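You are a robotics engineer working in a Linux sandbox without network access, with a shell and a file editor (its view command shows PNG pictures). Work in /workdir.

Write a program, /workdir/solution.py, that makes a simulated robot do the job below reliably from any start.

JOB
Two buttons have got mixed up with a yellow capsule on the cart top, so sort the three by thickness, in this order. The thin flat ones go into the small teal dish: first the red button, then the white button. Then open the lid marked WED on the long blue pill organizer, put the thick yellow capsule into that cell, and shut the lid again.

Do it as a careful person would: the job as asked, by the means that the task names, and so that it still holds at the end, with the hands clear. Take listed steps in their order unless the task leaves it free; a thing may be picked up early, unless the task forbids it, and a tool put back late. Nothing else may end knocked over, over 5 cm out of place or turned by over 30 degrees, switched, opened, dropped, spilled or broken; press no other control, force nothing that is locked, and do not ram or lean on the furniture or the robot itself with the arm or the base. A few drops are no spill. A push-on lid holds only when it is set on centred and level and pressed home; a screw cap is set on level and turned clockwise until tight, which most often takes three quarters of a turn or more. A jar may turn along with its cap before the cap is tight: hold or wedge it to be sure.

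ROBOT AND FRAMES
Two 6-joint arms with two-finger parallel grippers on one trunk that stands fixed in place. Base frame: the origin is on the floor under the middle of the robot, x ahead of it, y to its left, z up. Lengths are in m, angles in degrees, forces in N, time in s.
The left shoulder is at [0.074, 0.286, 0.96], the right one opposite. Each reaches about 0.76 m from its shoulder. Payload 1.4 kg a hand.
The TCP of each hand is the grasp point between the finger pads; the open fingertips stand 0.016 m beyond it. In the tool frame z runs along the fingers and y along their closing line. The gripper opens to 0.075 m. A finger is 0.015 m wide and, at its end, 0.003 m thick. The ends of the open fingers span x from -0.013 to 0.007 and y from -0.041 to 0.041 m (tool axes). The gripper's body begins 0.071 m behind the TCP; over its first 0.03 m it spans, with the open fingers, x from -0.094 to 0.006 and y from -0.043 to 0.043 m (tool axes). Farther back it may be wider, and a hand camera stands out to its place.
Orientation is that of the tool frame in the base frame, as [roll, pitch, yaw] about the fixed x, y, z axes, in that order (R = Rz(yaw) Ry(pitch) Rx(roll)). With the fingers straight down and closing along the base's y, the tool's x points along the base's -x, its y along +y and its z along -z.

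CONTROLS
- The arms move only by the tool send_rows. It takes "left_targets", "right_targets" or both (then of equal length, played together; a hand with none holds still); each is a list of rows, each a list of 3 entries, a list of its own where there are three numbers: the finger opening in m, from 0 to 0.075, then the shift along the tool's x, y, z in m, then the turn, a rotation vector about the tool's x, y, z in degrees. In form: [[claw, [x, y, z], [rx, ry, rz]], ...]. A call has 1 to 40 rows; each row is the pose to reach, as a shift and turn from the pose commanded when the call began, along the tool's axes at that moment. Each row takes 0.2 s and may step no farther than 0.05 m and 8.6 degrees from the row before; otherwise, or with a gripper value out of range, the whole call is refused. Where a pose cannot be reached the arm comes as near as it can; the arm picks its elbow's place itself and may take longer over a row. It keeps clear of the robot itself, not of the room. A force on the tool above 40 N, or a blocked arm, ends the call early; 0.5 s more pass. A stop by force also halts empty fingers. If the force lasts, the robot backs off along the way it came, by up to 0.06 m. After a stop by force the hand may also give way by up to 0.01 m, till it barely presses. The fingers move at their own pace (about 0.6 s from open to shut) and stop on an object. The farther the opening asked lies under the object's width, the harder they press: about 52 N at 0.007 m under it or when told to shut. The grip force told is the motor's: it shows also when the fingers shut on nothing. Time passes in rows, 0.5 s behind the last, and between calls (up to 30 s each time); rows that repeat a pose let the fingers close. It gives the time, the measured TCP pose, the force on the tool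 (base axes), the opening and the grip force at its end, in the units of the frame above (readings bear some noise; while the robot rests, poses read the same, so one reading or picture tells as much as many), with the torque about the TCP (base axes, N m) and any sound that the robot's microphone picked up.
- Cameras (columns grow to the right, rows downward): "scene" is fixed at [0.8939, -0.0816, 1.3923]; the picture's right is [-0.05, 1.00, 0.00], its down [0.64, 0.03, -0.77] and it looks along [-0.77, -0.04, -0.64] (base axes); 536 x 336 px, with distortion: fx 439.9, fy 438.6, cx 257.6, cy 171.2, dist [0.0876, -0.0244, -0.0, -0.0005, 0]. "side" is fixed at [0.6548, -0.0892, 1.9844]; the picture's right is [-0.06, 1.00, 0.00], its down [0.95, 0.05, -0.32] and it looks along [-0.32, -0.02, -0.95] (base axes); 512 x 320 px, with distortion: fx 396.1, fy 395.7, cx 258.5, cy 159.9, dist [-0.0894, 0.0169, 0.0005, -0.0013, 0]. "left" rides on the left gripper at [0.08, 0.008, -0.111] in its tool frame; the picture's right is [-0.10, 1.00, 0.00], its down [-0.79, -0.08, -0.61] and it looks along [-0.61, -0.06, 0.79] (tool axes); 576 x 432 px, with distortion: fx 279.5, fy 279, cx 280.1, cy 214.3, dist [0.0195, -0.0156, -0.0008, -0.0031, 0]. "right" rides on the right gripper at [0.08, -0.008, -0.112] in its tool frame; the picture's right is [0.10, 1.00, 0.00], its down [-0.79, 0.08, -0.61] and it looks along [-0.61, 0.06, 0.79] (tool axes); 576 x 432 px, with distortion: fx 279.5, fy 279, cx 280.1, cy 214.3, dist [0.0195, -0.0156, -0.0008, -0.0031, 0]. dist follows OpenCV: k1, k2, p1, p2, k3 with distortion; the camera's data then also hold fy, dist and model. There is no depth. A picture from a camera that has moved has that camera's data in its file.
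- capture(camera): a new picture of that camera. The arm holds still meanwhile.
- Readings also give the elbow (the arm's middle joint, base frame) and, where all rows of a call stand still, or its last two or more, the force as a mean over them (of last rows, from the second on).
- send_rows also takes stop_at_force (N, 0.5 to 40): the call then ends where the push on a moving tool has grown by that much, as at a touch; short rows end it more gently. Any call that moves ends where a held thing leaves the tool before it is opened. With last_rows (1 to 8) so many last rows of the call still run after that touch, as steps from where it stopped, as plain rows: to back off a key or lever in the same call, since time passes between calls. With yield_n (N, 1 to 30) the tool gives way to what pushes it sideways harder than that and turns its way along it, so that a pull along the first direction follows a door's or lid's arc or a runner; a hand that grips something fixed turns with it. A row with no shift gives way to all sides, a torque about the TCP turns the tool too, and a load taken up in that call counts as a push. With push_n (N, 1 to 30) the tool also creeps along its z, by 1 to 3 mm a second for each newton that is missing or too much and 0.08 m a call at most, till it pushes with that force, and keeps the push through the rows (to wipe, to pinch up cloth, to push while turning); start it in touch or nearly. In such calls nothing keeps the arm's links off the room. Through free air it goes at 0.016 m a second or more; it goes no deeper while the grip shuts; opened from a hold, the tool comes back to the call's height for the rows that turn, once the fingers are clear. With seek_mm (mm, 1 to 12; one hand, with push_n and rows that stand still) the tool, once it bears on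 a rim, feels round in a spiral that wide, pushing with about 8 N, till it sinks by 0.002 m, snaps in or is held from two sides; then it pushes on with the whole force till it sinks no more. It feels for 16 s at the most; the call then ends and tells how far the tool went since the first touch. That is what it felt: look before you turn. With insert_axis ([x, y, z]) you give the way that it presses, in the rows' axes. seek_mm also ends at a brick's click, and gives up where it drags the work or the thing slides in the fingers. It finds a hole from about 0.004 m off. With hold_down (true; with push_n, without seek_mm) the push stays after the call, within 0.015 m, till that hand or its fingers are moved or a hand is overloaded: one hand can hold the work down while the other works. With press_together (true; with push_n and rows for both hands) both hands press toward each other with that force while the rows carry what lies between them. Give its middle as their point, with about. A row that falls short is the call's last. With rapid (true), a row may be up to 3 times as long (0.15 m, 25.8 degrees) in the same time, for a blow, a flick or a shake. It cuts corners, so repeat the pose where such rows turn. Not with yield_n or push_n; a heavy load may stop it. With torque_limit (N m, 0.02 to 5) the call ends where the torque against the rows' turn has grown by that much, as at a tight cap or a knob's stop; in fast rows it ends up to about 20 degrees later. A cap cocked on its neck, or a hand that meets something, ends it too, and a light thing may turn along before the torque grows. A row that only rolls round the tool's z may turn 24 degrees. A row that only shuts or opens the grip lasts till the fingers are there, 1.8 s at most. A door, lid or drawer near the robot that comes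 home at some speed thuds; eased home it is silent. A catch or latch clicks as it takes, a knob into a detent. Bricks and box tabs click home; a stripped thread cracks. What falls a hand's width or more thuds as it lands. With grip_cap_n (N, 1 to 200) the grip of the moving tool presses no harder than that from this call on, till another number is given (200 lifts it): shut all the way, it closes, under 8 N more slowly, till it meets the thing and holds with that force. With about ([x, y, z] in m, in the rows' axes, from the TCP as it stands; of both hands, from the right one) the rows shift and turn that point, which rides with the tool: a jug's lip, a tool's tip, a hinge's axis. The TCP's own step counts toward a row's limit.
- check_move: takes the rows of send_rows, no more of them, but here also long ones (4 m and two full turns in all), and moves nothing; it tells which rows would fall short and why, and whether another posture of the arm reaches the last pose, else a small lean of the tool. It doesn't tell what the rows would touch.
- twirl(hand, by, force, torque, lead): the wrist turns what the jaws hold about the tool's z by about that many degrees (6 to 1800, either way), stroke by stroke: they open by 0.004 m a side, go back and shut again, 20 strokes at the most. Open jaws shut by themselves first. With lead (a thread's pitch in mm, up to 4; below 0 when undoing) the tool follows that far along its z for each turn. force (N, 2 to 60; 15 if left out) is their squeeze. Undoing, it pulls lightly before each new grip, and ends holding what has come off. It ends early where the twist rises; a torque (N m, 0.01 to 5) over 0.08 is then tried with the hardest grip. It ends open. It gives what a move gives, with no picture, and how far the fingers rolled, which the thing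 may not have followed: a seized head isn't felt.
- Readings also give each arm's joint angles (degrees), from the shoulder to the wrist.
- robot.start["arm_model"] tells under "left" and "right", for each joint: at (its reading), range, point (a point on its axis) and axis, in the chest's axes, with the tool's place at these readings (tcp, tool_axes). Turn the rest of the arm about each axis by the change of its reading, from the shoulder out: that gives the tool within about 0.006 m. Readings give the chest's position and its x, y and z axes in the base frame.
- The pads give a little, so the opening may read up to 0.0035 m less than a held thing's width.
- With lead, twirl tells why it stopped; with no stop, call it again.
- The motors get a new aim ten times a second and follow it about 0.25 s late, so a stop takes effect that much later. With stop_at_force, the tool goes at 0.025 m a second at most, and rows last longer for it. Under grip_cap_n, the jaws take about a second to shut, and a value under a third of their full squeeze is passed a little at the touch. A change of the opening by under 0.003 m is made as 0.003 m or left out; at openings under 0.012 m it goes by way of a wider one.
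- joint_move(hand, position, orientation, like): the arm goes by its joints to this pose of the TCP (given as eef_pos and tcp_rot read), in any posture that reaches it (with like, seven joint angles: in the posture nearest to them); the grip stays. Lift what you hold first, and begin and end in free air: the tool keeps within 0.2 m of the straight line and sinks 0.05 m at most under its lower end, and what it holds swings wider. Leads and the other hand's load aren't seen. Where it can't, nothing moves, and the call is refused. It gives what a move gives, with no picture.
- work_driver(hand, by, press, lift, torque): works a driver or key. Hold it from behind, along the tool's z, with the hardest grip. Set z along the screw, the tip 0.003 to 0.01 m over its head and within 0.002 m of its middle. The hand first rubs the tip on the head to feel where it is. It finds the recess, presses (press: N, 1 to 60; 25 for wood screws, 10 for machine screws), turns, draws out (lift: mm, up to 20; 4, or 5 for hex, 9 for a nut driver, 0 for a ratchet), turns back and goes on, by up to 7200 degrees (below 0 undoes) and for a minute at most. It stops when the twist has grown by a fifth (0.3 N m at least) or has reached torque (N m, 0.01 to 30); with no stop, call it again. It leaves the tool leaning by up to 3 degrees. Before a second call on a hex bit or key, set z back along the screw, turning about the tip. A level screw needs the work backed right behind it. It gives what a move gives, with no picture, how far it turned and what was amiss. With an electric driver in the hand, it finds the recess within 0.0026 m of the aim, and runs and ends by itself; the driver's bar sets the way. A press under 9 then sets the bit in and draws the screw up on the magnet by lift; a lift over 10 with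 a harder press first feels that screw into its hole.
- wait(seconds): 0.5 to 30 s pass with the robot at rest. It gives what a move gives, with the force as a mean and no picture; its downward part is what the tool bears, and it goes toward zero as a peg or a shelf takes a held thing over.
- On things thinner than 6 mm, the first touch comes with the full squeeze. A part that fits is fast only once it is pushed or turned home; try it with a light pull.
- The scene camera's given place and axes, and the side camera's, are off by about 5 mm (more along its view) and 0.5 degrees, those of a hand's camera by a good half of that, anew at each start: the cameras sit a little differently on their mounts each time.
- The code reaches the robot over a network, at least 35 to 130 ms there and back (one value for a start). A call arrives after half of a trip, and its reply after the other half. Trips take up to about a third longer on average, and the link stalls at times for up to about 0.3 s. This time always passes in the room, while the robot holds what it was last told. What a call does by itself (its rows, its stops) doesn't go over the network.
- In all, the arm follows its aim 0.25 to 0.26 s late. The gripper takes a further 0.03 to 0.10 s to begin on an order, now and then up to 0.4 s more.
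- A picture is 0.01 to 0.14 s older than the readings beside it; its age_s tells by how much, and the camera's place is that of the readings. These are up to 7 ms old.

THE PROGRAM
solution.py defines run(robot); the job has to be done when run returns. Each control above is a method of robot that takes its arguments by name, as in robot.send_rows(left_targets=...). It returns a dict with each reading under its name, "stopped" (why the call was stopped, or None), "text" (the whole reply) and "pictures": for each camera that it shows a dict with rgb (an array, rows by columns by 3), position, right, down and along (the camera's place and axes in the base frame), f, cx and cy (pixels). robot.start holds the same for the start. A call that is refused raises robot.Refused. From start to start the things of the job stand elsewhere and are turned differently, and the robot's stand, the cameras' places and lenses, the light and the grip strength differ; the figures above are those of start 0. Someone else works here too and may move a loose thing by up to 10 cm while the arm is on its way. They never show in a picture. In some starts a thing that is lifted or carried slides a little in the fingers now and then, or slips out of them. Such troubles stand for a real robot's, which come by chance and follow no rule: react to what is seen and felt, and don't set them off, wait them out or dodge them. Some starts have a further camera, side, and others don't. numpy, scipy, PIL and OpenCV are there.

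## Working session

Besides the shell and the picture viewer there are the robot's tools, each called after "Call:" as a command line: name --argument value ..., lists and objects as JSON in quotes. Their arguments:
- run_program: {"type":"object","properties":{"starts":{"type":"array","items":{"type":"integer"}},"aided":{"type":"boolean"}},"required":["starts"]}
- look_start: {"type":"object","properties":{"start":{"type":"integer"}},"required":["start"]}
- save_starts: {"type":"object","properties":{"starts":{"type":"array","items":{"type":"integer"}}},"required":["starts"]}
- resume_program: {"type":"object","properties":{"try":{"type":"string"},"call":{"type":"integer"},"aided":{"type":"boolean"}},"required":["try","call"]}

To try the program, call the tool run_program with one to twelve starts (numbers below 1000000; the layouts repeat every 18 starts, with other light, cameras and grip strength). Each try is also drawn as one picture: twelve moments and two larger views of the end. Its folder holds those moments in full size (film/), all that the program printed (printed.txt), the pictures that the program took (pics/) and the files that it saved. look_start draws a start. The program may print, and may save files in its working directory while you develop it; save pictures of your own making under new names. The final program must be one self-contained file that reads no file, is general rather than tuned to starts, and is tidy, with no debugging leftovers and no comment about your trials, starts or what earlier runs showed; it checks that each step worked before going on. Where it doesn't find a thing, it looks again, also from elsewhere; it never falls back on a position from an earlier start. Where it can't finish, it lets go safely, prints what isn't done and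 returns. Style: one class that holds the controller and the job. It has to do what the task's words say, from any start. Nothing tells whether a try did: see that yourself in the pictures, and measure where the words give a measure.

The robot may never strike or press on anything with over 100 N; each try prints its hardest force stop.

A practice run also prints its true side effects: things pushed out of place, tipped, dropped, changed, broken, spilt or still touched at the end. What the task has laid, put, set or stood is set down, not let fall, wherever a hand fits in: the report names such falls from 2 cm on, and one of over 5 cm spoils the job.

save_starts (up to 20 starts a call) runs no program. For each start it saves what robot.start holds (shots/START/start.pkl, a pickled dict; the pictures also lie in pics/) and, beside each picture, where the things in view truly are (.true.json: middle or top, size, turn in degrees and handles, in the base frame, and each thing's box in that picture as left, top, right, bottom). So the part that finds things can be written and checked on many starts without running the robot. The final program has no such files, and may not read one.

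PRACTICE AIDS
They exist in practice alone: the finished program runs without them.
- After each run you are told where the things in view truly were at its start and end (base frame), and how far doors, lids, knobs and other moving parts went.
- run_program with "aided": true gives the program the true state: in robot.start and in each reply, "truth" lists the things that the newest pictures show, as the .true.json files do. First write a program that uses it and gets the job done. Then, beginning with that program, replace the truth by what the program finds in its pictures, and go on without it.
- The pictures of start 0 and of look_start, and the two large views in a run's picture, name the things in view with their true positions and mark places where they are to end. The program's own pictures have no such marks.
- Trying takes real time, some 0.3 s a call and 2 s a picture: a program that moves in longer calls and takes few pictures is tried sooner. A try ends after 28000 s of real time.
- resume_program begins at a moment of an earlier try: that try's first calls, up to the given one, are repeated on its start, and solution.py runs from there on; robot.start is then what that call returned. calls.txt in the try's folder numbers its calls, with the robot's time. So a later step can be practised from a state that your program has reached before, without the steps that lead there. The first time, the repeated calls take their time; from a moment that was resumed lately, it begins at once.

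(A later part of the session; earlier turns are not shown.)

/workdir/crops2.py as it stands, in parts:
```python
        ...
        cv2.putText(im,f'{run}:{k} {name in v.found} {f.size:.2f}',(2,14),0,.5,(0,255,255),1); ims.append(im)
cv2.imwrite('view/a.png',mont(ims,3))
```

Call:
run_program --starts '[36,37,38,39,40,41]'

```text
start 36: the program ran to its end; ended at 393 s after 169 calls; force stops 0; side effects: none; picture: runs/045_start36/film.png
truly, at the start (base frame, m): coat button middle [0.356, -0.119, 0.802], turned -9.0 degrees; pill dish middle [0.47, -0.217, 0.81], turned 0.0 degrees; coat button middle [0.379, -0.207, 0.802], turned 74.0 degrees; morning pill organizer wednesday lid middle [0.465, -0.027, 0.826], turned to -0.0 degrees (shut 0.0, open 110.0); fish oil capsule middle [0.38, 0.039, 0.805], turned 160.0 degrees; morning pill organizer wednesday cell top [0.47, -0.027, 0.804], turned -90.0 degrees; morning pill organizer saturday lid middle [0.465, -0.134, 0.826], turned to -0.0 degrees (shut 0.0, open 110.0); morning pill organizer friday lid middle [0.465, -0.099, 0.826], turned to -0.0 degrees (shut 0.0, open 110.0); morning pill organizer sunday lid middle [0.465, 0.08, 0.826], turned to -0.0 degrees (shut 0.0, open 110.0); microwave power dial middle [0.383, 0.32, 1.04], turned to 180.0 degrees (shut 0.0, open 180.0); morning pill organizer monday lid middle [0.465, 0.044, 0.826], turned to -0.0 degrees (shut 0.0, open 110.0); morning pill organizer tuesday lid middle [0.465, 0.009, 0.826], turned to -0.0 degrees (shut 0.0, open 110.0); morning pill organizer thursday lid middle [0.465, -0.063, 0.826], turned to -0.0 degrees (shut 0.0, open 110.0); microwave timer middle [0.383, 0.32, 0.93], turned to 0.0 degrees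 (shut 0.0, open 200.0); morning pill organizer middle [0.47, -0.027, 0.812], turned -90.0 degrees; cart leaf bracket middle [0.339, 0.334, 0.733], turned to 0.0 degrees (shut 0.0, open 90.0)
truly, at the end (base frame, m): coat button middle [0.468, -0.216, 0.807], turned -8.0 degrees; pill dish middle [0.47, -0.217, 0.81], turned 0.0 degrees; coat button middle [0.491, -0.216, 0.809], turned 77.0 degrees; morning pill organizer wednesday lid middle [0.468, -0.027, 0.826], turned to -0.0 degrees (shut 0.0, open 110.0); fish oil capsule middle [0.473, -0.023, 0.809], turned -179.0 degrees; morning pill organizer wednesday cell top [0.473, -0.027, 0.804], turned -91.0 degrees; microwave timer middle [0.383, 0.32, 0.93], turned to 0.0 degrees (shut 0.0, open 200.0); microwave power dial middle [0.383, 0.32, 1.04], turned to 180.0 degrees (shut 0.0, open 180.0); cart leaf bracket middle [0.339, 0.334, 0.733], turned to 0.0 degrees (shut 0.0, open 90.0); morning pill organizer saturday lid middle [0.466, -0.134, 0.826], turned to -0.0 degrees (shut 0.0, open 110.0); morning pill organizer friday lid middle [0.467, -0.099, 0.826], turned to -0.0 degrees (shut 0.0, open 110.0); morning pill organizer sunday lid middle [0.471, 0.08, 0.826], turned to -0.0 degrees (shut 0.0, open 110.0); morning pill organizer thursday lid middle [0.468, -0.063, 0.826], turned to -0.0 degrees (shut 0.0, open 110.0); microwave door middle [0.403, 0.576, 0.972], turned to 0.0 degrees (shut 0.0, open 100.0); morning pill organizer monday lid middle [0.47, 0.044, 0.826], turned to -0.0 degrees (shut 0.0, open 110.0); morning pill organizer middle [0.473, -0.027, 0.812], turned -91.0 degrees
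truly, parts that move: morning pill organizer wednesday lid turns from 0 (shut) to 110 (open) degrees: -0 at the start, -0 to 105.3 on the way, -0 at the end; morning pill organizer saturday lid turns from 0 (shut) to 110 (open) degrees: -0 at the start, -0 to -0 on the way, -0 at the end; morning pill organizer friday lid turns from 0 (shut) to 110 (open) degrees: -0 at the start, -0 to -0 on the way, -0 at the end; morning pill organizer sunday lid turns from 0 (shut) to 110 (open) degrees: -0 at the start, -0 to -0 on the way, -0 at the end; microwave power dial turns from 0 (shut) to 180 (open) degrees: 180 at the start, 180 to 180 on the way, 180 at the end; morning pill organizer monday lid turns from 0 (shut) to 110 (open) degrees: -0 at the start, -0 to -0 on the way, -0 at the end; morning pill organizer tuesday lid turns from 0 (shut) to 110 (open) degrees: -0 at the start, -0 to -0 on the way, -0 at the end; morning pill organizer thursday lid turns from 0 (shut) to 110 (open) degrees: -0 at the start, -0 to -0 on the way, -0 at the end

start 37: the program ran to its end; ended at 399 s after 172 calls; force stops 0; side effects: none; picture: runs/045_start37/film.png
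truly, at the start (base frame, m): coat button middle [0.393, 0.035, 0.802], turned 26.0 degrees; pill dish middle [0.548, -0.111, 0.81], turned 45.0 degrees; coat button middle [0.356, -0.113, 0.802], turned -94.0 degrees; morning pill organizer wednesday lid middle [0.465, 0.106, 0.826], turned to -0.0 degrees (shut 0.0, open 110.0); fish oil capsule middle [0.385, 0.109, 0.805], turned -159.0 degrees; morning pill organizer wednesday cell top [0.47, 0.106, 0.804], turned -90.0 degrees; microwave timer middle [0.383, 0.37, 0.93], turned to 0.0 degrees (shut 0.0, open 200.0); morning pill organizer monday lid middle [0.465, 0.177, 0.826], turned to -0.0 degrees (shut 0.0, open 110.0); morning pill organizer tuesday lid middle [0.465, 0.142, 0.826], turned to -0.0 degrees (shut 0.0, open 110.0); morning pill organizer sunday lid middle [0.465, 0.213, 0.826], turned to -0.0 degrees (shut 0.0, open 110.0); morning pill organizer thursday lid middle [0.465, 0.07, 0.826], turned to -0.0 degrees (shut 0.0, open 110.0); morning pill organizer middle [0.47, 0.106, 0.812], turned -90.0 degrees; morning pill organizer saturday lid middle [0.465, -0.001, 0.826], turned to -0.0 degrees (shut 0.0, open 110.0); morning pill organizer friday lid middle [0.465, 0.034, 0.826], turned to -0.0 degrees (shut 0.0, open 110.0); cart leaf bracket middle [0.339, 0.384, 0.733], turned to 0.0 degrees (shut 0.0, open 90.0)
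truly, at the end (base frame, m): coat button middle [0.571, -0.11, 0.807], turned 26.0 degrees; pill dish middle [0.549, -0.111, 0.81], turned 44.0 degrees; coat button middle [0.536, -0.112, 0.807], turned -96.0 degrees; morning pill organizer wednesday lid middle [0.47, 0.106, 0.826], turned to -0.0 degrees (shut 0.0, open 110.0); fish oil capsule middle [0.477, 0.1, 0.809], turned 173.0 degrees; morning pill organizer wednesday cell top [0.475, 0.106, 0.804], turned -91.0 degrees; morning pill organizer sunday lid middle [0.473, 0.214, 0.826], turned to -0.0 degrees (shut 0.0, open 110.0); cart leaf bracket middle [0.339, 0.384, 0.733], turned to 0.0 degrees (shut 0.0, open 90.0); morning pill organizer monday lid middle [0.472, 0.178, 0.826], turned to -0.0 degrees (shut 0.0, open 110.0); morning pill organizer tuesday lid middle [0.471, 0.142, 0.826], turned to -0.0 degrees (shut 0.0, open 110.0); morning pill organizer middle [0.475, 0.106, 0.812], turned -91.0 degrees; morning pill organizer thursday lid middle [0.469, 0.071, 0.826], turned to -0.0 degrees (shut 0.0, open 110.0); morning pill organizer friday lid middle [0.468, 0.035, 0.826], turned to -0.0 degrees (shut 0.0, open 110.0); morning pill organizer saturday lid middle [0.468, -0.001, 0.826], turned to -0.0 degrees (shut 0.0, open 110.0); microwave middle [0.591, 0.57, 0.967], turned -90.0 degrees; cart drop leaf middle [0.315, 0.35, 0.539], turned to -0.0 degrees (shut 0.0, open 90.0)
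truly, parts that move: morning pill organizer wednesday lid turns from 0 (shut) to 110 (open) degrees: -0 at the start, -0 to 108.7 on the way, -0 at the end; microwave timer turns from 0 (shut) to 200 (open) degrees: 0 at the start, 0 to 0 on the way, 0 at the end; morning pill organizer monday lid turns from 0 (shut) to 110 (open) degrees: -0 at the start, -0 to -0 on the way, -0 at the end; morning pill organizer tuesday lid turns from 0 (shut) to 110 (open) degrees: -0 at the start, -0 to -0 on the way, -0 at the end; morning pill organizer sunday lid turns from 0 (shut) to 110 (open) degrees: -0 at the start, -0 to -0 on the way, -0 at the end; morning pill organizer thursday lid turns from 0 (shut) to 110 (open) degrees: -0 at the start, -0 to -0 on the way, -0 at the end; morning pill organizer saturday lid turns from 0 (shut) to 110 (open) degrees: -0 at the start, -0 to -0 on the way, -0 at the end; morning pill organizer friday lid turns from 0 (shut) to 110 (open) degrees: -0 at the start, -0 to -0 on the way, -0 at the end

start 38: the program ran to its end; ended at 446 s after 187 calls; force stops 0; side effects: none; picture: runs/045_start38/film.png
truly, at the start (base frame, m): coat button middle [0.358, 0.008, 0.802], turned 146.0 degrees; pill dish middle [0.53, -0.174, 0.81], turned -15.0 degrees; coat button middle [0.396, -0.026, 0.802], turned -31.0 degrees; morning pill organizer wednesday lid middle [0.465, 0.059, 0.826], turned to -0.0 degrees (shut 0.0, open 110.0); fish oil capsule middle [0.412, 0.038, 0.805], turned -66.0 degrees; morning pill organizer wednesday cell top [0.47, 0.059, 0.804], turned -90.0 degrees; microwave power dial middle [0.383, 0.32, 1.04], turned to 180.0 degrees (shut 0.0, open 180.0); microwave timer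 middle [0.383, 0.32, 0.93], turned to 0.0 degrees (shut 0.0, open 200.0); morning pill organizer monday lid middle [0.465, 0.13, 0.826], turned to -0.0 degrees (shut 0.0, open 110.0); morning pill organizer sunday lid middle [0.465, 0.166, 0.826], turned to -0.0 degrees (shut 0.0, open 110.0); morning pill organizer tuesday lid middle [0.465, 0.095, 0.826], turned to -0.0 degrees (shut 0.0, open 110.0); morning pill organizer saturday lid middle [0.465, -0.048, 0.826], turned to -0.0 degrees (shut 0.0, open 110.0); morning pill organizer thursday lid middle [0.465, 0.023, 0.826], turned to -0.0 degrees (shut 0.0, open 110.0); morning pill organizer friday lid middle [0.465, -0.013, 0.826], turned to -0.0 degrees (shut 0.0, open 110.0); morning pill organizer middle [0.47, 0.059, 0.812], turned -90.0 degrees; cart leaf bracket middle [0.339, 0.334, 0.733], turned to 0.0 degrees (shut 0.0, open 90.0)
truly, at the end (base frame, m): coat button middle [0.514, -0.172, 0.807], turned 146.0 degrees; pill dish middle [0.53, -0.172, 0.81], turned -15.0 degrees; coat button middle [0.549, -0.172, 0.807], turned -30.0 degrees; morning pill organizer wednesday lid middle [0.47, 0.06, 0.826], turned to -0.0 degrees (shut 0.0, open 110.0); morning pill organizer wednesday cell top [0.475, 0.06, 0.804], turned -91.0 degrees; microwave power dial middle [0.383, 0.32, 1.04], turned to 180.0 degrees (shut 0.0, open 180.0); cart leaf bracket middle [0.339, 0.334, 0.733], turned to 0.0 degrees (shut 0.0, open 90.0); morning pill organizer sunday lid middle [0.472, 0.167, 0.826], turned to -0.0 degrees (shut 0.0, open 110.0); morning pill organizer monday lid middle [0.471, 0.131, 0.826], turned to -0.0 degrees (shut 0.0, open 110.0); morning pill organizer tuesday lid middle [0.47, 0.096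, 0.826], turned to -0.0 degrees (shut 0.0, open 110.0); microwave door middle [0.403, 0.576, 0.972], turned to 0.0 degrees (shut 0.0, open 100.0); morning pill organizer middle [0.475, 0.06, 0.812], turned -91.0 degrees; morning pill organizer saturday lid middle [0.468, -0.047, 0.826], turned to -0.0 degrees (shut 0.0, open 110.0); morning pill organizer thursday lid middle [0.469, 0.024, 0.826], turned to -0.0 degrees (shut 0.0, open 110.0); utensil carousel turntable middle [0.5, 0.468, 1.148], turned to 0.0 degrees (shut 0.0, open 360.0); morning pill organizer friday lid middle [0.468, -0.011, 0.826], turned to -0.0 degrees (shut 0.0, open 110.0)
truly, parts that move: morning pill organizer wednesday lid turns from 0 (shut) to 110 (open) degrees: -0 at the start, -0 to 106.6 on the way, -0 at the end; microwave power dial turns from 0 (shut) to 180 (open) degrees: 180 at the start, 180 to 180 on the way, 180 at the end; microwave timer turns from 0 (shut) to 200 (open) degrees: 0 at the start, 0 to 0 on the way, 0 at the end; morning pill organizer monday lid turns from 0 (shut) to 110 (open) degrees: -0 at the start, -0 to -0 on the way, -0 at the end; morning pill organizer sunday lid turns from 0 (shut) to 110 (open) degrees: -0 at the start, -0 to -0 on the way, -0 at the end; morning pill organizer tuesday lid turns from 0 (shut) to 110 (open) degrees: -0 at the start, -0 to -0 on the way, -0 at the end; morning pill organizer saturday lid turns from 0 (shut) to 110 (open) degrees: -0 at the start, -0 to -0 on the way, -0 at the end; morning pill organizer thursday lid turns from 0 (shut) to 110 (open) degrees: -0 at the start, -0 to -0 on the way, -0 at the end

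start 39: the program ran to its end; ended at 446 s after 190 calls; force stops 0; side effects: none; picture: runs/045_start39/film.png
truly, at the start (base frame, m): coat button middle [0.396, -0.053, 0.802], turned 56.0 degrees; pill dish middle [0.516, -0.195, 0.81], turned 124.0 degrees; coat button middle [0.39, -0.109, 0.802], turned 119.0 degrees; morning pill organizer wednesday lid middle [0.495, 0.02, 0.826], turned to -0.0 degrees (shut 0.0, open 110.0); fish oil capsule middle [0.437, 0.009, 0.805], turned 26.0 degrees; morning pill organizer wednesday cell top [0.5, 0.02, 0.804], turned -90.0 degrees; microwave power dial middle [0.383, 0.32, 1.04], turned to 180.0 degrees (shut 0.0, open 180.0); microwave timer middle [0.383, 0.32, 0.93], turned to 0.0 degrees (shut 0.0, open 200.0); morning pill organizer saturday lid middle [0.495, -0.087, 0.826], turned to -0.0 degrees (shut 0.0, open 110.0); morning pill organizer friday lid middle [0.495, -0.052, 0.826], turned to -0.0 degrees (shut 0.0, open 110.0); morning pill organizer monday lid middle [0.495, 0.091, 0.826], turned to -0.0 degrees (shut 0.0, open 110.0); morning pill organizer sunday lid middle [0.495, 0.127, 0.826], turned to -0.0 degrees (shut 0.0, open 110.0); morning pill organizer thursday lid middle [0.495, -0.016, 0.826], turned to -0.0 degrees (shut 0.0, open 110.0); morning pill organizer tuesday lid middle [0.495, 0.056, 0.826], turned to -0.0 degrees (shut 0.0, open 110.0); morning pill organizer middle [0.5, 0.02, 0.812], turned -90.0 degrees; cart leaf bracket middle [0.339, 0.334, 0.733], turned to 0.0 degrees (shut 0.0, open 90.0)
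truly, at the end (base frame, m): coat button middle [0.499, -0.198, 0.807], turned 56.0 degrees; pill dish middle [0.517, -0.198, 0.81], turned 123.0 degrees; coat button middle [0.536, -0.196, 0.807], turned 116.0 degrees; morning pill organizer wednesday lid middle [0.498, 0.021, 0.826], turned to -0.0 degrees (shut 0.0, open 110.0); morning pill organizer wednesday cell top [0.503, 0.021, 0.804], turned -90.0 degrees; microwave power dial middle [0.383, 0.32, 1.04], turned to 180.0 degrees (shut 0.0, open 180.0); cart leaf bracket middle [0.339, 0.334, 0.733], turned to 0.0 degrees (shut 0.0, open 90.0); morning pill organizer sunday lid middle [0.498, 0.128, 0.826], turned to -0.0 degrees (shut 0.0, open 110.0); microwave door middle [0.403, 0.576, 0.972], turned to 0.0 degrees (shut 0.0, open 100.0); morning pill organizer monday lid middle [0.498, 0.093, 0.826], turned to -0.0 degrees (shut 0.0, open 110.0); morning pill organizer saturday lid middle [0.498, -0.086, 0.826], turned to -0.0 degrees (shut 0.0, open 110.0); utensil carousel turntable middle [0.5, 0.468, 1.148], turned to 0.0 degrees (shut 0.0, open 360.0); morning pill organizer tuesday lid middle [0.498, 0.057, 0.826], turned to -0.0 degrees (shut 0.0, open 110.0); morning pill organizer friday lid middle [0.498, -0.05, 0.826], turned to -0.0 degrees (shut 0.0, open 110.0); microwave middle [0.591, 0.52, 0.967], turned -90.0 degrees; morning pill organizer middle [0.503, 0.021, 0.812], turned -90.0 degrees
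truly, parts that move: morning pill organizer wednesday lid turns from 0 (shut) to 110 (open) degrees: -0 at the start, -0 to 106.3 on the way, -0 at the end; microwave power dial turns from 0 (shut) to 180 (open) degrees: 180 at the start, 180 to 180 on the way, 180 at the end; microwave timer turns from 0 (shut) to 200 (open) degrees: 0 at the start, 0 to 0 on the way, 0 at the end; morning pill organizer saturday lid turns from 0 (shut) to 110 (open) degrees: -0 at the start, -0 to -0 on the way, -0 at the end; morning pill organizer friday lid turns from 0 (shut) to 110 (open) degrees: -0 at the start, -0 to -0 on the way, -0 at the end; morning pill organizer monday lid turns from 0 (shut) to 110 (open) degrees: -0 at the start, -0 to -0 on the way, -0 at the end; morning pill organizer sunday lid turns from 0 (shut) to 110 (open) degrees: -0 at the start, -0 to -0 on the way, -0 at the end; morning pill organizer thursday lid turns from 0 (shut) to 110 (open) degrees: -0 at the start, -0 to -0 on the way, -0 at the end

start 40: the program ran to its end; ended at 381 s after 158 calls; force stops 0; side effects: none; picture: runs/045_start40/film.png
truly, at the start (base frame, m): coat button middle [0.382, 0.037, 0.802], turned 128.0 degrees; pill dish middle [0.52, -0.092, 0.81], turned 125.0 degrees; coat button middle [0.371, -0.108, 0.802], turned 115.0 degrees; morning pill organizer wednesday lid middle [0.465, 0.117, 0.826], turned to -0.0 degrees (shut 0.0, open 110.0); fish oil capsule middle [0.391, 0.086, 0.805], turned 164.0 degrees; morning pill organizer wednesday cell top [0.47, 0.117, 0.804], turned -90.0 degrees; microwave power dial middle [0.383, 0.37, 1.04], turned to 180.0 degrees (shut 0.0, open 180.0); microwave timer middle [0.383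, 0.37, 0.93], turned to 0.0 degrees (shut 0.0, open 200.0); morning pill organizer sunday lid middle [0.465, 0.224, 0.826], turned to -0.0 degrees (shut 0.0, open 110.0); morning pill organizer monday lid middle [0.465, 0.188, 0.826], turned to -0.0 degrees (shut 0.0, open 110.0); morning pill organizer tuesday lid middle [0.465, 0.153, 0.826], turned to -0.0 degrees (shut 0.0, open 110.0); morning pill organizer middle [0.47, 0.117, 0.812], turned -90.0 degrees; morning pill organizer thursday lid middle [0.465, 0.081, 0.826], turned to -0.0 degrees (shut 0.0, open 110.0); morning pill organizer saturday lid middle [0.465, 0.01, 0.826], turned to -0.0 degrees (shut 0.0, open 110.0); morning pill organizer friday lid middle [0.465, 0.045, 0.826], turned to -0.0 degrees (shut 0.0, open 110.0); cart leaf bracket middle [0.339, 0.384, 0.733], turned to 0.0 degrees (shut 0.0, open 90.0)
truly, at the end (base frame, m): coat button middle [0.505, -0.093, 0.807], turned 128.0 degrees; pill dish middle [0.52, -0.092, 0.81], turned 126.0 degrees; coat button middle [0.54, -0.093, 0.807], turned 114.0 degrees; morning pill organizer wednesday lid middle [0.469, 0.118, 0.826], turned to -0.0 degrees (shut 0.0, open 110.0); morning pill organizer wednesday cell top [0.474, 0.118, 0.804], turned -90.0 degrees; microwave power dial middle [0.383, 0.37, 1.04], turned to 180.0 degrees (shut 0.0, open 180.0); morning pill organizer sunday lid middle [0.469, 0.225, 0.826], turned to -0.0 degrees (shut 0.0, open 110.0); morning pill organizer monday lid middle [0.469, 0.19, 0.826], turned to -0.0 degrees (shut 0.0, open 110.0); cart leaf bracket middle [0.339, 0.384, 0.733], turned to 0.0 degrees (shut 0.0, open 90.0); morning pill organizer tuesday lid middle [0.469, 0.154, 0.826], turned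 to -0.0 degrees (shut 0.0, open 110.0); morning pill organizer middle [0.474, 0.118, 0.812], turned -90.0 degrees; morning pill organizer thursday lid middle [0.468, 0.083, 0.826], turned to -0.0 degrees (shut 0.0, open 110.0); morning pill organizer friday lid middle [0.468, 0.047, 0.826], turned to -0.0 degrees (shut 0.0, open 110.0); morning pill organizer saturday lid middle [0.468, 0.011, 0.826], turned to -0.0 degrees (shut 0.0, open 110.0); microwave door middle [0.403, 0.626, 0.972], turned to 0.0 degrees (shut 0.0, open 100.0); utensil carousel turntable middle [0.5, 0.518, 1.148], turned to 0.0 degrees (shut 0.0, open 360.0)
truly, parts that move: morning pill organizer wednesday lid turns from 0 (shut) to 110 (open) degrees: -0 at the start, -0 to 106.1 on the way, -0 at the end; microwave power dial turns from 0 (shut) to 180 (open) degrees: 180 at the start, 180 to 180 on the way, 180 at the end; microwave timer turns from 0 (shut) to 200 (open) degrees: 0 at the start, 0 to 0 on the way, 0 at the end; morning pill organizer sunday lid turns from 0 (shut) to 110 (open) degrees: -0 at the start, -0 to -0 on the way, -0 at the end; morning pill organizer monday lid turns from 0 (shut) to 110 (open) degrees: -0 at the start, -0 to -0 on the way, -0 at the end; morning pill organizer tuesday lid turns from 0 (shut) to 110 (open) degrees: -0 at the start, -0 to -0 on the way, -0 at the end; morning pill organizer thursday lid turns from 0 (shut) to 110 (open) degrees: -0 at the start, -0 to -0 on the way, -0 at the end; morning pill organizer saturday lid turns from 0 (shut) to 110 (open) degrees: -0 at the start, -0 to -0 on the way, -0 at the end

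start 41: the program ran to its end; ended at 390 s after 171 calls; force stops 0; side effects: none; picture: runs/045_start41/film.png
truly, at the start (base frame, m): coat button middle [0.387, 0.073, 0.802], turned 9.0 degrees; pill dish middle [0.442, -0.182, 0.81], turned 144.0 degrees; coat button middle [0.37, -0.028, 0.802], turned 84.0 degrees; morning pill organizer wednesday lid middle [0.465, 0.1, 0.826], turned to -0.0 degrees (shut 0.0, open 110.0); fish oil capsule middle [0.364, 0.133, 0.805], turned 146.0 degrees; morning pill organizer wednesday cell top [0.47, 0.1, 0.804], turned -90.0 degrees; microwave power dial middle [0.383, 0.32, 1.04], turned to 180.0 degrees (shut 0.0, open 180.0); microwave timer middle [0.383, 0.32, 0.93], turned to 0.0 degrees (shut 0.0, open 200.0); morning pill organizer sunday lid middle [0.465, 0.207, 0.826], turned to -0.0 degrees (shut 0.0, open 110.0); morning pill organizer monday lid middle [0.465, 0.171, 0.826], turned to -0.0 degrees (shut 0.0, open 110.0); morning pill organizer tuesday lid middle [0.465, 0.136, 0.826], turned to -0.0 degrees (shut 0.0, open 110.0); morning pill organizer saturday lid middle [0.465, -0.007, 0.826], turned to -0.0 degrees (shut 0.0, open 110.0); morning pill organizer thursday lid middle [0.465, 0.064, 0.826], turned to -0.0 degrees (shut 0.0, open 110.0); morning pill organizer middle [0.47, 0.1, 0.812], turned -90.0 degrees; morning pill organizer friday lid middle [0.465, 0.028, 0.826], turned to -0.0 degrees (shut 0.0, open 110.0); cart leaf bracket middle [0.339, 0.334, 0.733], turned to 0.0 degrees (shut 0.0, open 90.0)
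truly, at the end (base frame, m): coat button middle [0.43, -0.186, 0.807], turned 9.0 degrees; pill dish middle [0.444, -0.185, 0.81], turned 143.0 degrees; coat button middle [0.465, -0.183, 0.807], turned 85.0 degrees; morning pill organizer wednesday lid middle [0.471, 0.1, 0.826], turned to -0.0 degrees (shut 0.0, open 110.0); morning pill organizer wednesday cell top [0.476, 0.1, 0.804], turned -92.0 degrees; microwave power dial middle [0.383, 0.32, 1.04], turned to 180.0 degrees (shut 0.0, open 180.0); cart leaf bracket middle [0.339, 0.334, 0.733], turned to 0.0 degrees (shut 0.0, open 90.0); morning pill organizer sunday lid middle [0.474, 0.207, 0.826], turned to -0.0 degrees (shut 0.0, open 110.0); morning pill organizer monday lid middle [0.473, 0.171, 0.826], turned to -0.0 degrees (shut 0.0, open 110.0); morning pill organizer tuesday lid middle [0.472, 0.136, 0.826], turned to -0.0 degrees (shut 0.0, open 110.0); morning pill organizer middle [0.476, 0.1, 0.812], turned -92.0 degrees; morning pill organizer thursday lid middle [0.47, 0.064, 0.826], turned to -0.0 degrees (shut 0.0, open 110.0); microwave door middle [0.403, 0.576, 0.972], turned to 0.0 degrees (shut 0.0, open 100.0); morning pill organizer friday lid middle [0.469, 0.029, 0.826], turned to -0.0 degrees (shut 0.0, open 110.0); utensil carousel turntable middle [0.5, 0.468, 1.148], turned to 0.0 degrees (shut 0.0, open 360.0); morning pill organizer saturday lid middle [0.467, -0.007, 0.826], turned to -0.0 degrees (shut 0.0, open 110.0)
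truly, parts that move: morning pill organizer wednesday lid turns from 0 (shut) to 110 (open) degrees: -0 at the start, -0 to 107 on the way, -0 at the end; microwave power dial turns from 0 (shut) to 180 (open) degrees: 180 at the start, 180 to 180 on the way, 180 at the end; microwave timer turns from 0 (shut) to 200 (open) degrees: 0 at the start, 0 to 0 on the way, 0 at the end; morning pill organizer sunday lid turns from 0 (shut) to 110 (open) degrees: -0 at the start, -0 to -0 on the way, -0 at the end; morning pill organizer monday lid turns from 0 (shut) to 110 (open) degrees: -0 at the start, -0 to -0 on the way, -0 at the end; morning pill organizer tuesday lid turns from 0 (shut) to 110 (open) degrees: -0 at the start, -0 to -0 on the way, -0 at the end; morning pill organizer saturday lid turns from 0 (shut) to 110 (open) degrees: -0 at the start, -0 to -0 on the way, -0 at the end; morning pill organizer thursday lid turns from 0 (shut) to 110 (open) degrees: -0 at the start, -0 to -0 on the way, -0 at the end
```

```bash
cd /workdir; ls runs/045_start38/pics | grep png | tail -5; cat runs/045_start*/printed.txt | head; cat > ver.py <<'E'
# ver.py RUN : per start, the look into the open cell and the last film frame -> view/a.png
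import sys,glob,cv2,numpy as np
rows=[]
for d in sorted(glob.glob(f'runs/{sys.argv[1]}_start*'),key=lambda d:int(d.split('start')[1])):
    pics=sorted(glob.glob(d+'/pics/*.png')); film=sorted(glob.glob(d+'/film/*.png'))
    a=cv2.imread(pics[-2])[40:330,110:470]; a=(255*(a/255)**0.7).astype(np.uint8)
    b=cv2.imread(film[-1]); b=cv2.resize(b,(464,290),interpolation=cv2.INTER_AREA)
    im=np.hstack([a,b]); cv2.putText(im,d[5:],(4,20),0,0.7,(0,255,255),2); rows.append(im)
if len(rows)%2: rows.append(rows[0]*0)
cv2.imwrite('view/a.png',np.vstack([np.hstack(rows[i:i+2]) for i in range(0,len(rows),2)]))
E
python3 ver.py 045
```

```text
192_left.png
196_left.png
205_left.png
208_left.png
214_left.png
```

View /workdir/view/a.png

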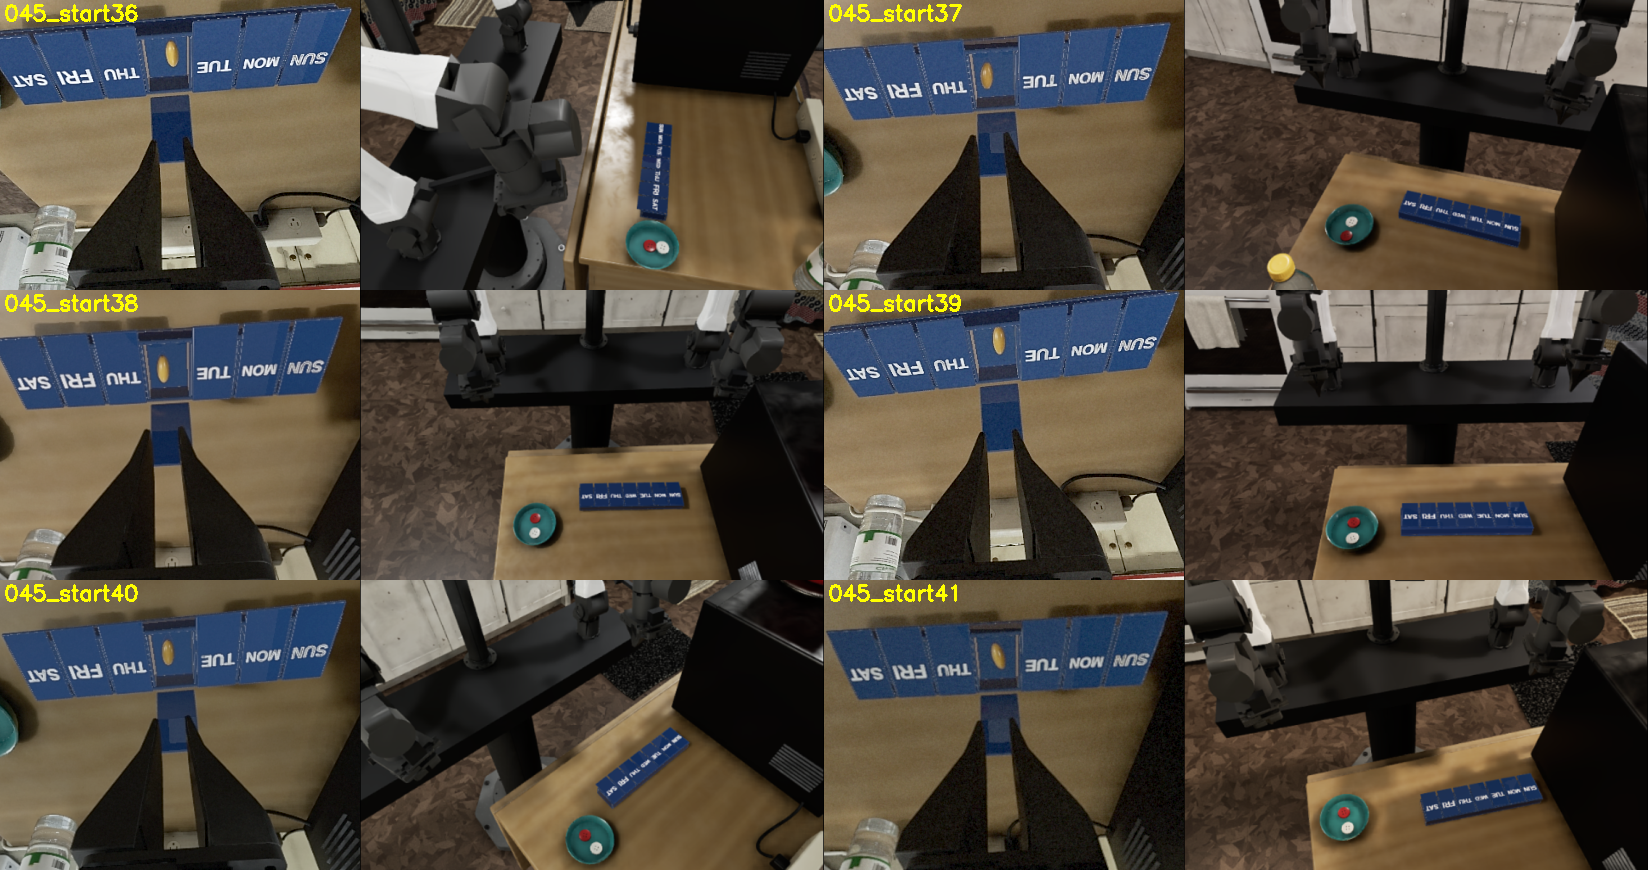

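Call:
run_program --starts '[42,43,44,45,46,47,48,49,50,51,52,53]'

```text
start 42: the program ran to its end; ended at 399 s after 173 calls; force stops 0; side effects: none; picture: runs/046_start42/film.png
truly, at the start (base frame, m): coat button middle [0.419, 0.125, 0.802], turned 87.0 degrees; pill dish middle [0.422, -0.028, 0.81], turned -53.0 degrees; coat button middle [0.412, 0.085, 0.802], turned -154.0 degrees; morning pill organizer wednesday lid middle [0.465, 0.197, 0.826], turned to -0.0 degrees (shut 0.0, open 110.0); fish oil capsule middle [0.375, 0.273, 0.805], turned -150.0 degrees; morning pill organizer wednesday cell top [0.47, 0.197, 0.804], turned -90.0 degrees; microwave power dial middle [0.383, 0.42, 1.04], turned to 180.0 degrees (shut 0.0, open 180.0); microwave timer middle [0.383, 0.42, 0.93], turned to 0.0 degrees (shut 0.0, open 200.0); morning pill organizer monday lid middle [0.465, 0.268, 0.826], turned to -0.0 degrees (shut 0.0, open 110.0); morning pill organizer sunday lid middle [0.465, 0.304, 0.826], turned to -0.0 degrees (shut 0.0, open 110.0); morning pill organizer tuesday lid middle [0.465, 0.233, 0.826], turned to -0.0 degrees (shut 0.0, open 110.0); morning pill organizer thursday lid middle [0.465, 0.161, 0.826], turned to -0.0 degrees (shut 0.0, open 110.0); morning pill organizer middle [0.47, 0.197, 0.812], turned -90.0 degrees; morning pill organizer friday lid middle [0.465, 0.125, 0.826], turned to -0.0 degrees (shut 0.0, open 110.0); morning pill organizer saturday lid middle [0.465, 0.09, 0.826], turned to -0.0 degrees (shut 0.0, open 110.0); cart leaf bracket middle [0.339, 0.434, 0.733], turned to 0.0 degrees (shut 0.0, open 90.0)
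truly, at the end (base frame, m): coat button middle [0.439, -0.028, 0.807], turned 86.0 degrees; pill dish middle [0.424, -0.027, 0.81], turned -53.0 degrees; coat button middle [0.407, -0.028, 0.807], turned -153.0 degrees; morning pill organizer wednesday lid middle [0.469, 0.198, 0.826], turned to -0.0 degrees (shut 0.0, open 110.0); fish oil capsule middle [0.472, 0.197, 0.809], turned 176.0 degrees; morning pill organizer wednesday cell top [0.474, 0.198, 0.804], turned -91.0 degrees; microwave timer middle [0.383, 0.42, 0.93], turned to 0.0 degrees (shut 0.0, open 200.0); morning pill organizer monday lid middle [0.47, 0.269, 0.826], turned to -0.0 degrees (shut 0.0, open 110.0); morning pill organizer sunday lid middle [0.47, 0.305, 0.826], turned to -0.0 degrees (shut 0.0, open 110.0); morning pill organizer tuesday lid middle [0.469, 0.234, 0.826], turned to -0.0 degrees (shut 0.0, open 110.0); morning pill organizer thursday lid middle [0.468, 0.162, 0.826], turned to -0.0 degrees (shut 0.0, open 110.0); morning pill organizer middle [0.474, 0.198, 0.812], turned -91.0 degrees; cart leaf bracket middle [0.339, 0.434, 0.733], turned to 0.0 degrees (shut 0.0, open 90.0); morning pill organizer friday lid middle [0.468, 0.127, 0.826], turned to -0.0 degrees (shut 0.0, open 110.0); morning pill organizer saturday lid middle [0.467, 0.091, 0.826], turned to -0.0 degrees (shut 0.0, open 110.0); microwave door middle [0.403, 0.676, 0.972], turned to 0.0 degrees (shut 0.0, open 100.0)
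truly, parts that move: morning pill organizer wednesday lid turns from 0 (shut) to 110 (open) degrees: -0 at the start, -0 to 108.7 on the way, -0 at the end; microwave power dial turns from 0 (shut) to 180 (open) degrees: 180 at the start, 180 to 180 on the way, 180 at the end; microwave timer turns from 0 (shut) to 200 (open) degrees: 0 at the start, 0 to 0 on the way, 0 at the end; morning pill organizer monday lid turns from 0 (shut) to 110 (open) degrees: -0 at the start, -0 to -0 on the way, -0 at the end; morning pill organizer sunday lid turns from 0 (shut) to 110 (open) degrees: -0 at the start, -0 to -0 on the way, -0 at the end; morning pill organizer tuesday lid turns from 0 (shut) to 110 (open) degrees: -0 at the start, -0 to -0 on the way, -0 at the end; morning pill organizer thursday lid turns from 0 (shut) to 110 (open) degrees: -0 at the start, -0 to -0 on the way, -0 at the end; morning pill organizer friday lid turns from 0 (shut) to 110 (open) degrees: -0 at the start, -0 to -0 on the way, -0 at the end

start 43: the program ran to its end; ended at 399 s after 166 calls; force stops 0; side effects: none; picture: runs/046_start43/film.png
truly, at the start (base frame, m): coat button middle [0.376, 0.009, 0.802], turned 1.0 degrees; pill dish middle [0.506, -0.164, 0.81], turned 165.0 degrees; coat button middle [0.393, -0.073, 0.802], turned -55.0 degrees; morning pill organizer wednesday lid middle [0.493, 0.07, 0.826], turned to -0.0 degrees (shut 0.0, open 110.0); fish oil capsule middle [0.386, 0.18, 0.805], turned 166.0 degrees; morning pill organizer wednesday cell top [0.498, 0.07, 0.804], turned -90.0 degrees; microwave power dial middle [0.383, 0.37, 1.04], turned to 180.0 degrees (shut 0.0, open 180.0); microwave timer middle [0.383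, 0.37, 0.93], turned to 0.0 degrees (shut 0.0, open 200.0); morning pill organizer sunday lid middle [0.493, 0.177, 0.826], turned to -0.0 degrees (shut 0.0, open 110.0); morning pill organizer monday lid middle [0.493, 0.141, 0.826], turned to -0.0 degrees (shut 0.0, open 110.0); morning pill organizer tuesday lid middle [0.493, 0.106, 0.826], turned to -0.0 degrees (shut 0.0, open 110.0); morning pill organizer thursday lid middle [0.493, 0.034, 0.826], turned to -0.0 degrees (shut 0.0, open 110.0); morning pill organizer middle [0.498, 0.07, 0.812], turned -90.0 degrees; morning pill organizer saturday lid middle [0.493, -0.037, 0.826], turned to -0.0 degrees (shut 0.0, open 110.0); morning pill organizer friday lid middle [0.493, -0.002, 0.826], turned to -0.0 degrees (shut 0.0, open 110.0); cart leaf bracket middle [0.339, 0.384, 0.733], turned to 0.0 degrees (shut 0.0, open 90.0)
truly, at the end (base frame, m): coat button middle [0.501, -0.162, 0.807], turned 1.0 degrees; pill dish middle [0.517, -0.158, 0.81], turned 165.0 degrees; coat button middle [0.538, -0.155, 0.807], turned -40.0 degrees; morning pill organizer wednesday lid middle [0.504, 0.071, 0.826], turned to -0.0 degrees (shut 0.0, open 110.0); fish oil capsule middle [0.509, 0.07, 0.809], turned 174.0 degrees; morning pill organizer wednesday cell top [0.509, 0.071, 0.804], turned -93.0 degrees; cart leaf bracket middle [0.339, 0.384, 0.733], turned to 0.0 degrees (shut 0.0, open 90.0); morning pill organizer sunday lid middle [0.509, 0.178, 0.826], turned to -0.0 degrees (shut 0.0, open 110.0); morning pill organizer monday lid middle [0.507, 0.142, 0.826], turned to -0.0 degrees (shut 0.0, open 110.0); morning pill organizer tuesday lid middle [0.506, 0.106, 0.826], turned to -0.0 degrees (shut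 0.0, open 110.0); morning pill organizer middle [0.509, 0.071, 0.812], turned -93.0 degrees; morning pill organizer saturday lid middle [0.499, -0.036, 0.826], turned to -0.0 degrees (shut 0.0, open 110.0); morning pill organizer thursday lid middle [0.502, 0.035, 0.826], turned to -0.0 degrees (shut 0.0, open 110.0); morning pill organizer friday lid middle [0.501, -0.001, 0.826], turned to -0.0 degrees (shut 0.0, open 110.0); microwave middle [0.591, 0.57, 0.967], turned -90.0 degrees; cart drop leaf middle [0.315, 0.35, 0.539], turned to -0.0 degrees (shut 0.0, open 90.0)
truly, parts that move: morning pill organizer wednesday lid turns from 0 (shut) to 110 (open) degrees: -0 at the start, -0 to 109.7 on the way, -0 at the end; microwave power dial turns from 0 (shut) to 180 (open) degrees: 180 at the start, 180 to 180 on the way, 180 at the end; microwave timer turns from 0 (shut) to 200 (open) degrees: 0 at the start, 0 to 0 on the way, 0 at the end; morning pill organizer sunday lid turns from 0 (shut) to 110 (open) degrees: -0 at the start, -0 to -0 on the way, -0 at the end; morning pill organizer monday lid turns from 0 (shut) to 110 (open) degrees: -0 at the start, -0 to -0 on the way, -0 at the end; morning pill organizer tuesday lid turns from 0 (shut) to 110 (open) degrees: -0 at the start, -0 to -0 on the way, -0 at the end; morning pill organizer thursday lid turns from 0 (shut) to 110 (open) degrees: -0 at the start, -0 to 0.2 on the way, -0 at the end; morning pill organizer saturday lid turns from 0 (shut) to 110 (open) degrees: -0 at the start, -0 to -0 on the way, -0 at the end

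start 44: the program ran to its end; ended at 866 s after 404 calls; force stops 0; side effects: none; picture: runs/046_start44/film.png
truly, at the start (base frame, m): coat button middle [0.393, 0.104, 0.802], turned -163.0 degrees; pill dish middle [0.575, -0.138, 0.81], turned -54.0 degrees; coat button middle [0.385, 0.058, 0.802], turned -109.0 degrees; morning pill organizer wednesday lid middle [0.465, 0.113, 0.826], turned to -0.0 degrees (shut 0.0, open 110.0); fish oil capsule middle [0.389, 0.224, 0.805], turned -31.0 degrees; morning pill organizer wednesday cell top [0.47, 0.113, 0.804], turned -90.0 degrees; microwave power dial middle [0.383, 0.37, 1.04], turned to 180.0 degrees (shut 0.0, open 180.0); microwave timer middle [0.383, 0.37, 0.93], turned to 0.0 degrees (shut 0.0, open 200.0); morning pill organizer saturday lid middle [0.465, 0.006, 0.826], turned to -0.0 degrees (shut 0.0, open 110.0); morning pill organizer sunday lid middle [0.465, 0.22, 0.826], turned to -0.0 degrees (shut 0.0, open 110.0); morning pill organizer monday lid middle [0.465, 0.184, 0.826], turned to -0.0 degrees (shut 0.0, open 110.0); morning pill organizer tuesday lid middle [0.465, 0.149, 0.826], turned to -0.0 degrees (shut 0.0, open 110.0); morning pill organizer friday lid middle [0.465, 0.041, 0.826], turned to -0.0 degrees (shut 0.0, open 110.0); morning pill organizer thursday lid middle [0.465, 0.077, 0.826], turned to -0.0 degrees (shut 0.0, open 110.0); morning pill organizer middle [0.47, 0.113, 0.812], turned -90.0 degrees; cart leaf bracket middle [0.339, 0.384, 0.733], turned to 0.0 degrees (shut 0.0, open 90.0)
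truly, at the end (base frame, m): coat button middle [0.401, -0.009, 0.802], turned 78.0 degrees; pill dish middle [0.56, -0.126, 0.81], turned -55.0 degrees; coat button middle [0.385, 0.058, 0.802], turned -109.0 degrees; morning pill organizer wednesday lid middle [0.465, 0.113, 0.826], turned to -0.0 degrees (shut 0.0, open 110.0); fish oil capsule middle [0.389, 0.224, 0.805], turned -31.0 degrees; morning pill organizer wednesday cell top [0.47, 0.113, 0.804], turned -90.0 degrees; microwave power dial middle [0.383, 0.37, 1.04], turned to 180.0 degrees (shut 0.0, open 180.0); morning pill organizer sunday lid middle [0.465, 0.22, 0.826], turned to -0.0 degrees (shut 0.0, open 110.0); morning pill organizer monday lid middle [0.465, 0.184, 0.826], turned to -0.0 degrees (shut 0.0, open 110.0); cart leaf bracket middle [0.339, 0.384, 0.733], turned to 0.0 degrees (shut 0.0, open 90.0); morning pill organizer tuesday lid middle [0.465, 0.149, 0.826], turned to -0.0 degrees (shut 0.0, open 110.0); morning pill organizer middle [0.47, 0.113, 0.812], turned -90.0 degrees; morning pill organizer thursday lid middle [0.465, 0.077, 0.826], turned to -0.0 degrees (shut 0.0, open 110.0); morning pill organizer friday lid middle [0.465, 0.041, 0.826], turned to -0.0 degrees (shut 0.0, open 110.0); microwave door middle [0.403, 0.626, 0.972], turned to 0.0 degrees (shut 0.0, open 100.0); morning pill organizer saturday lid middle [0.465, 0.006, 0.826], turned to -0.0 degrees (shut 0.0, open 110.0)
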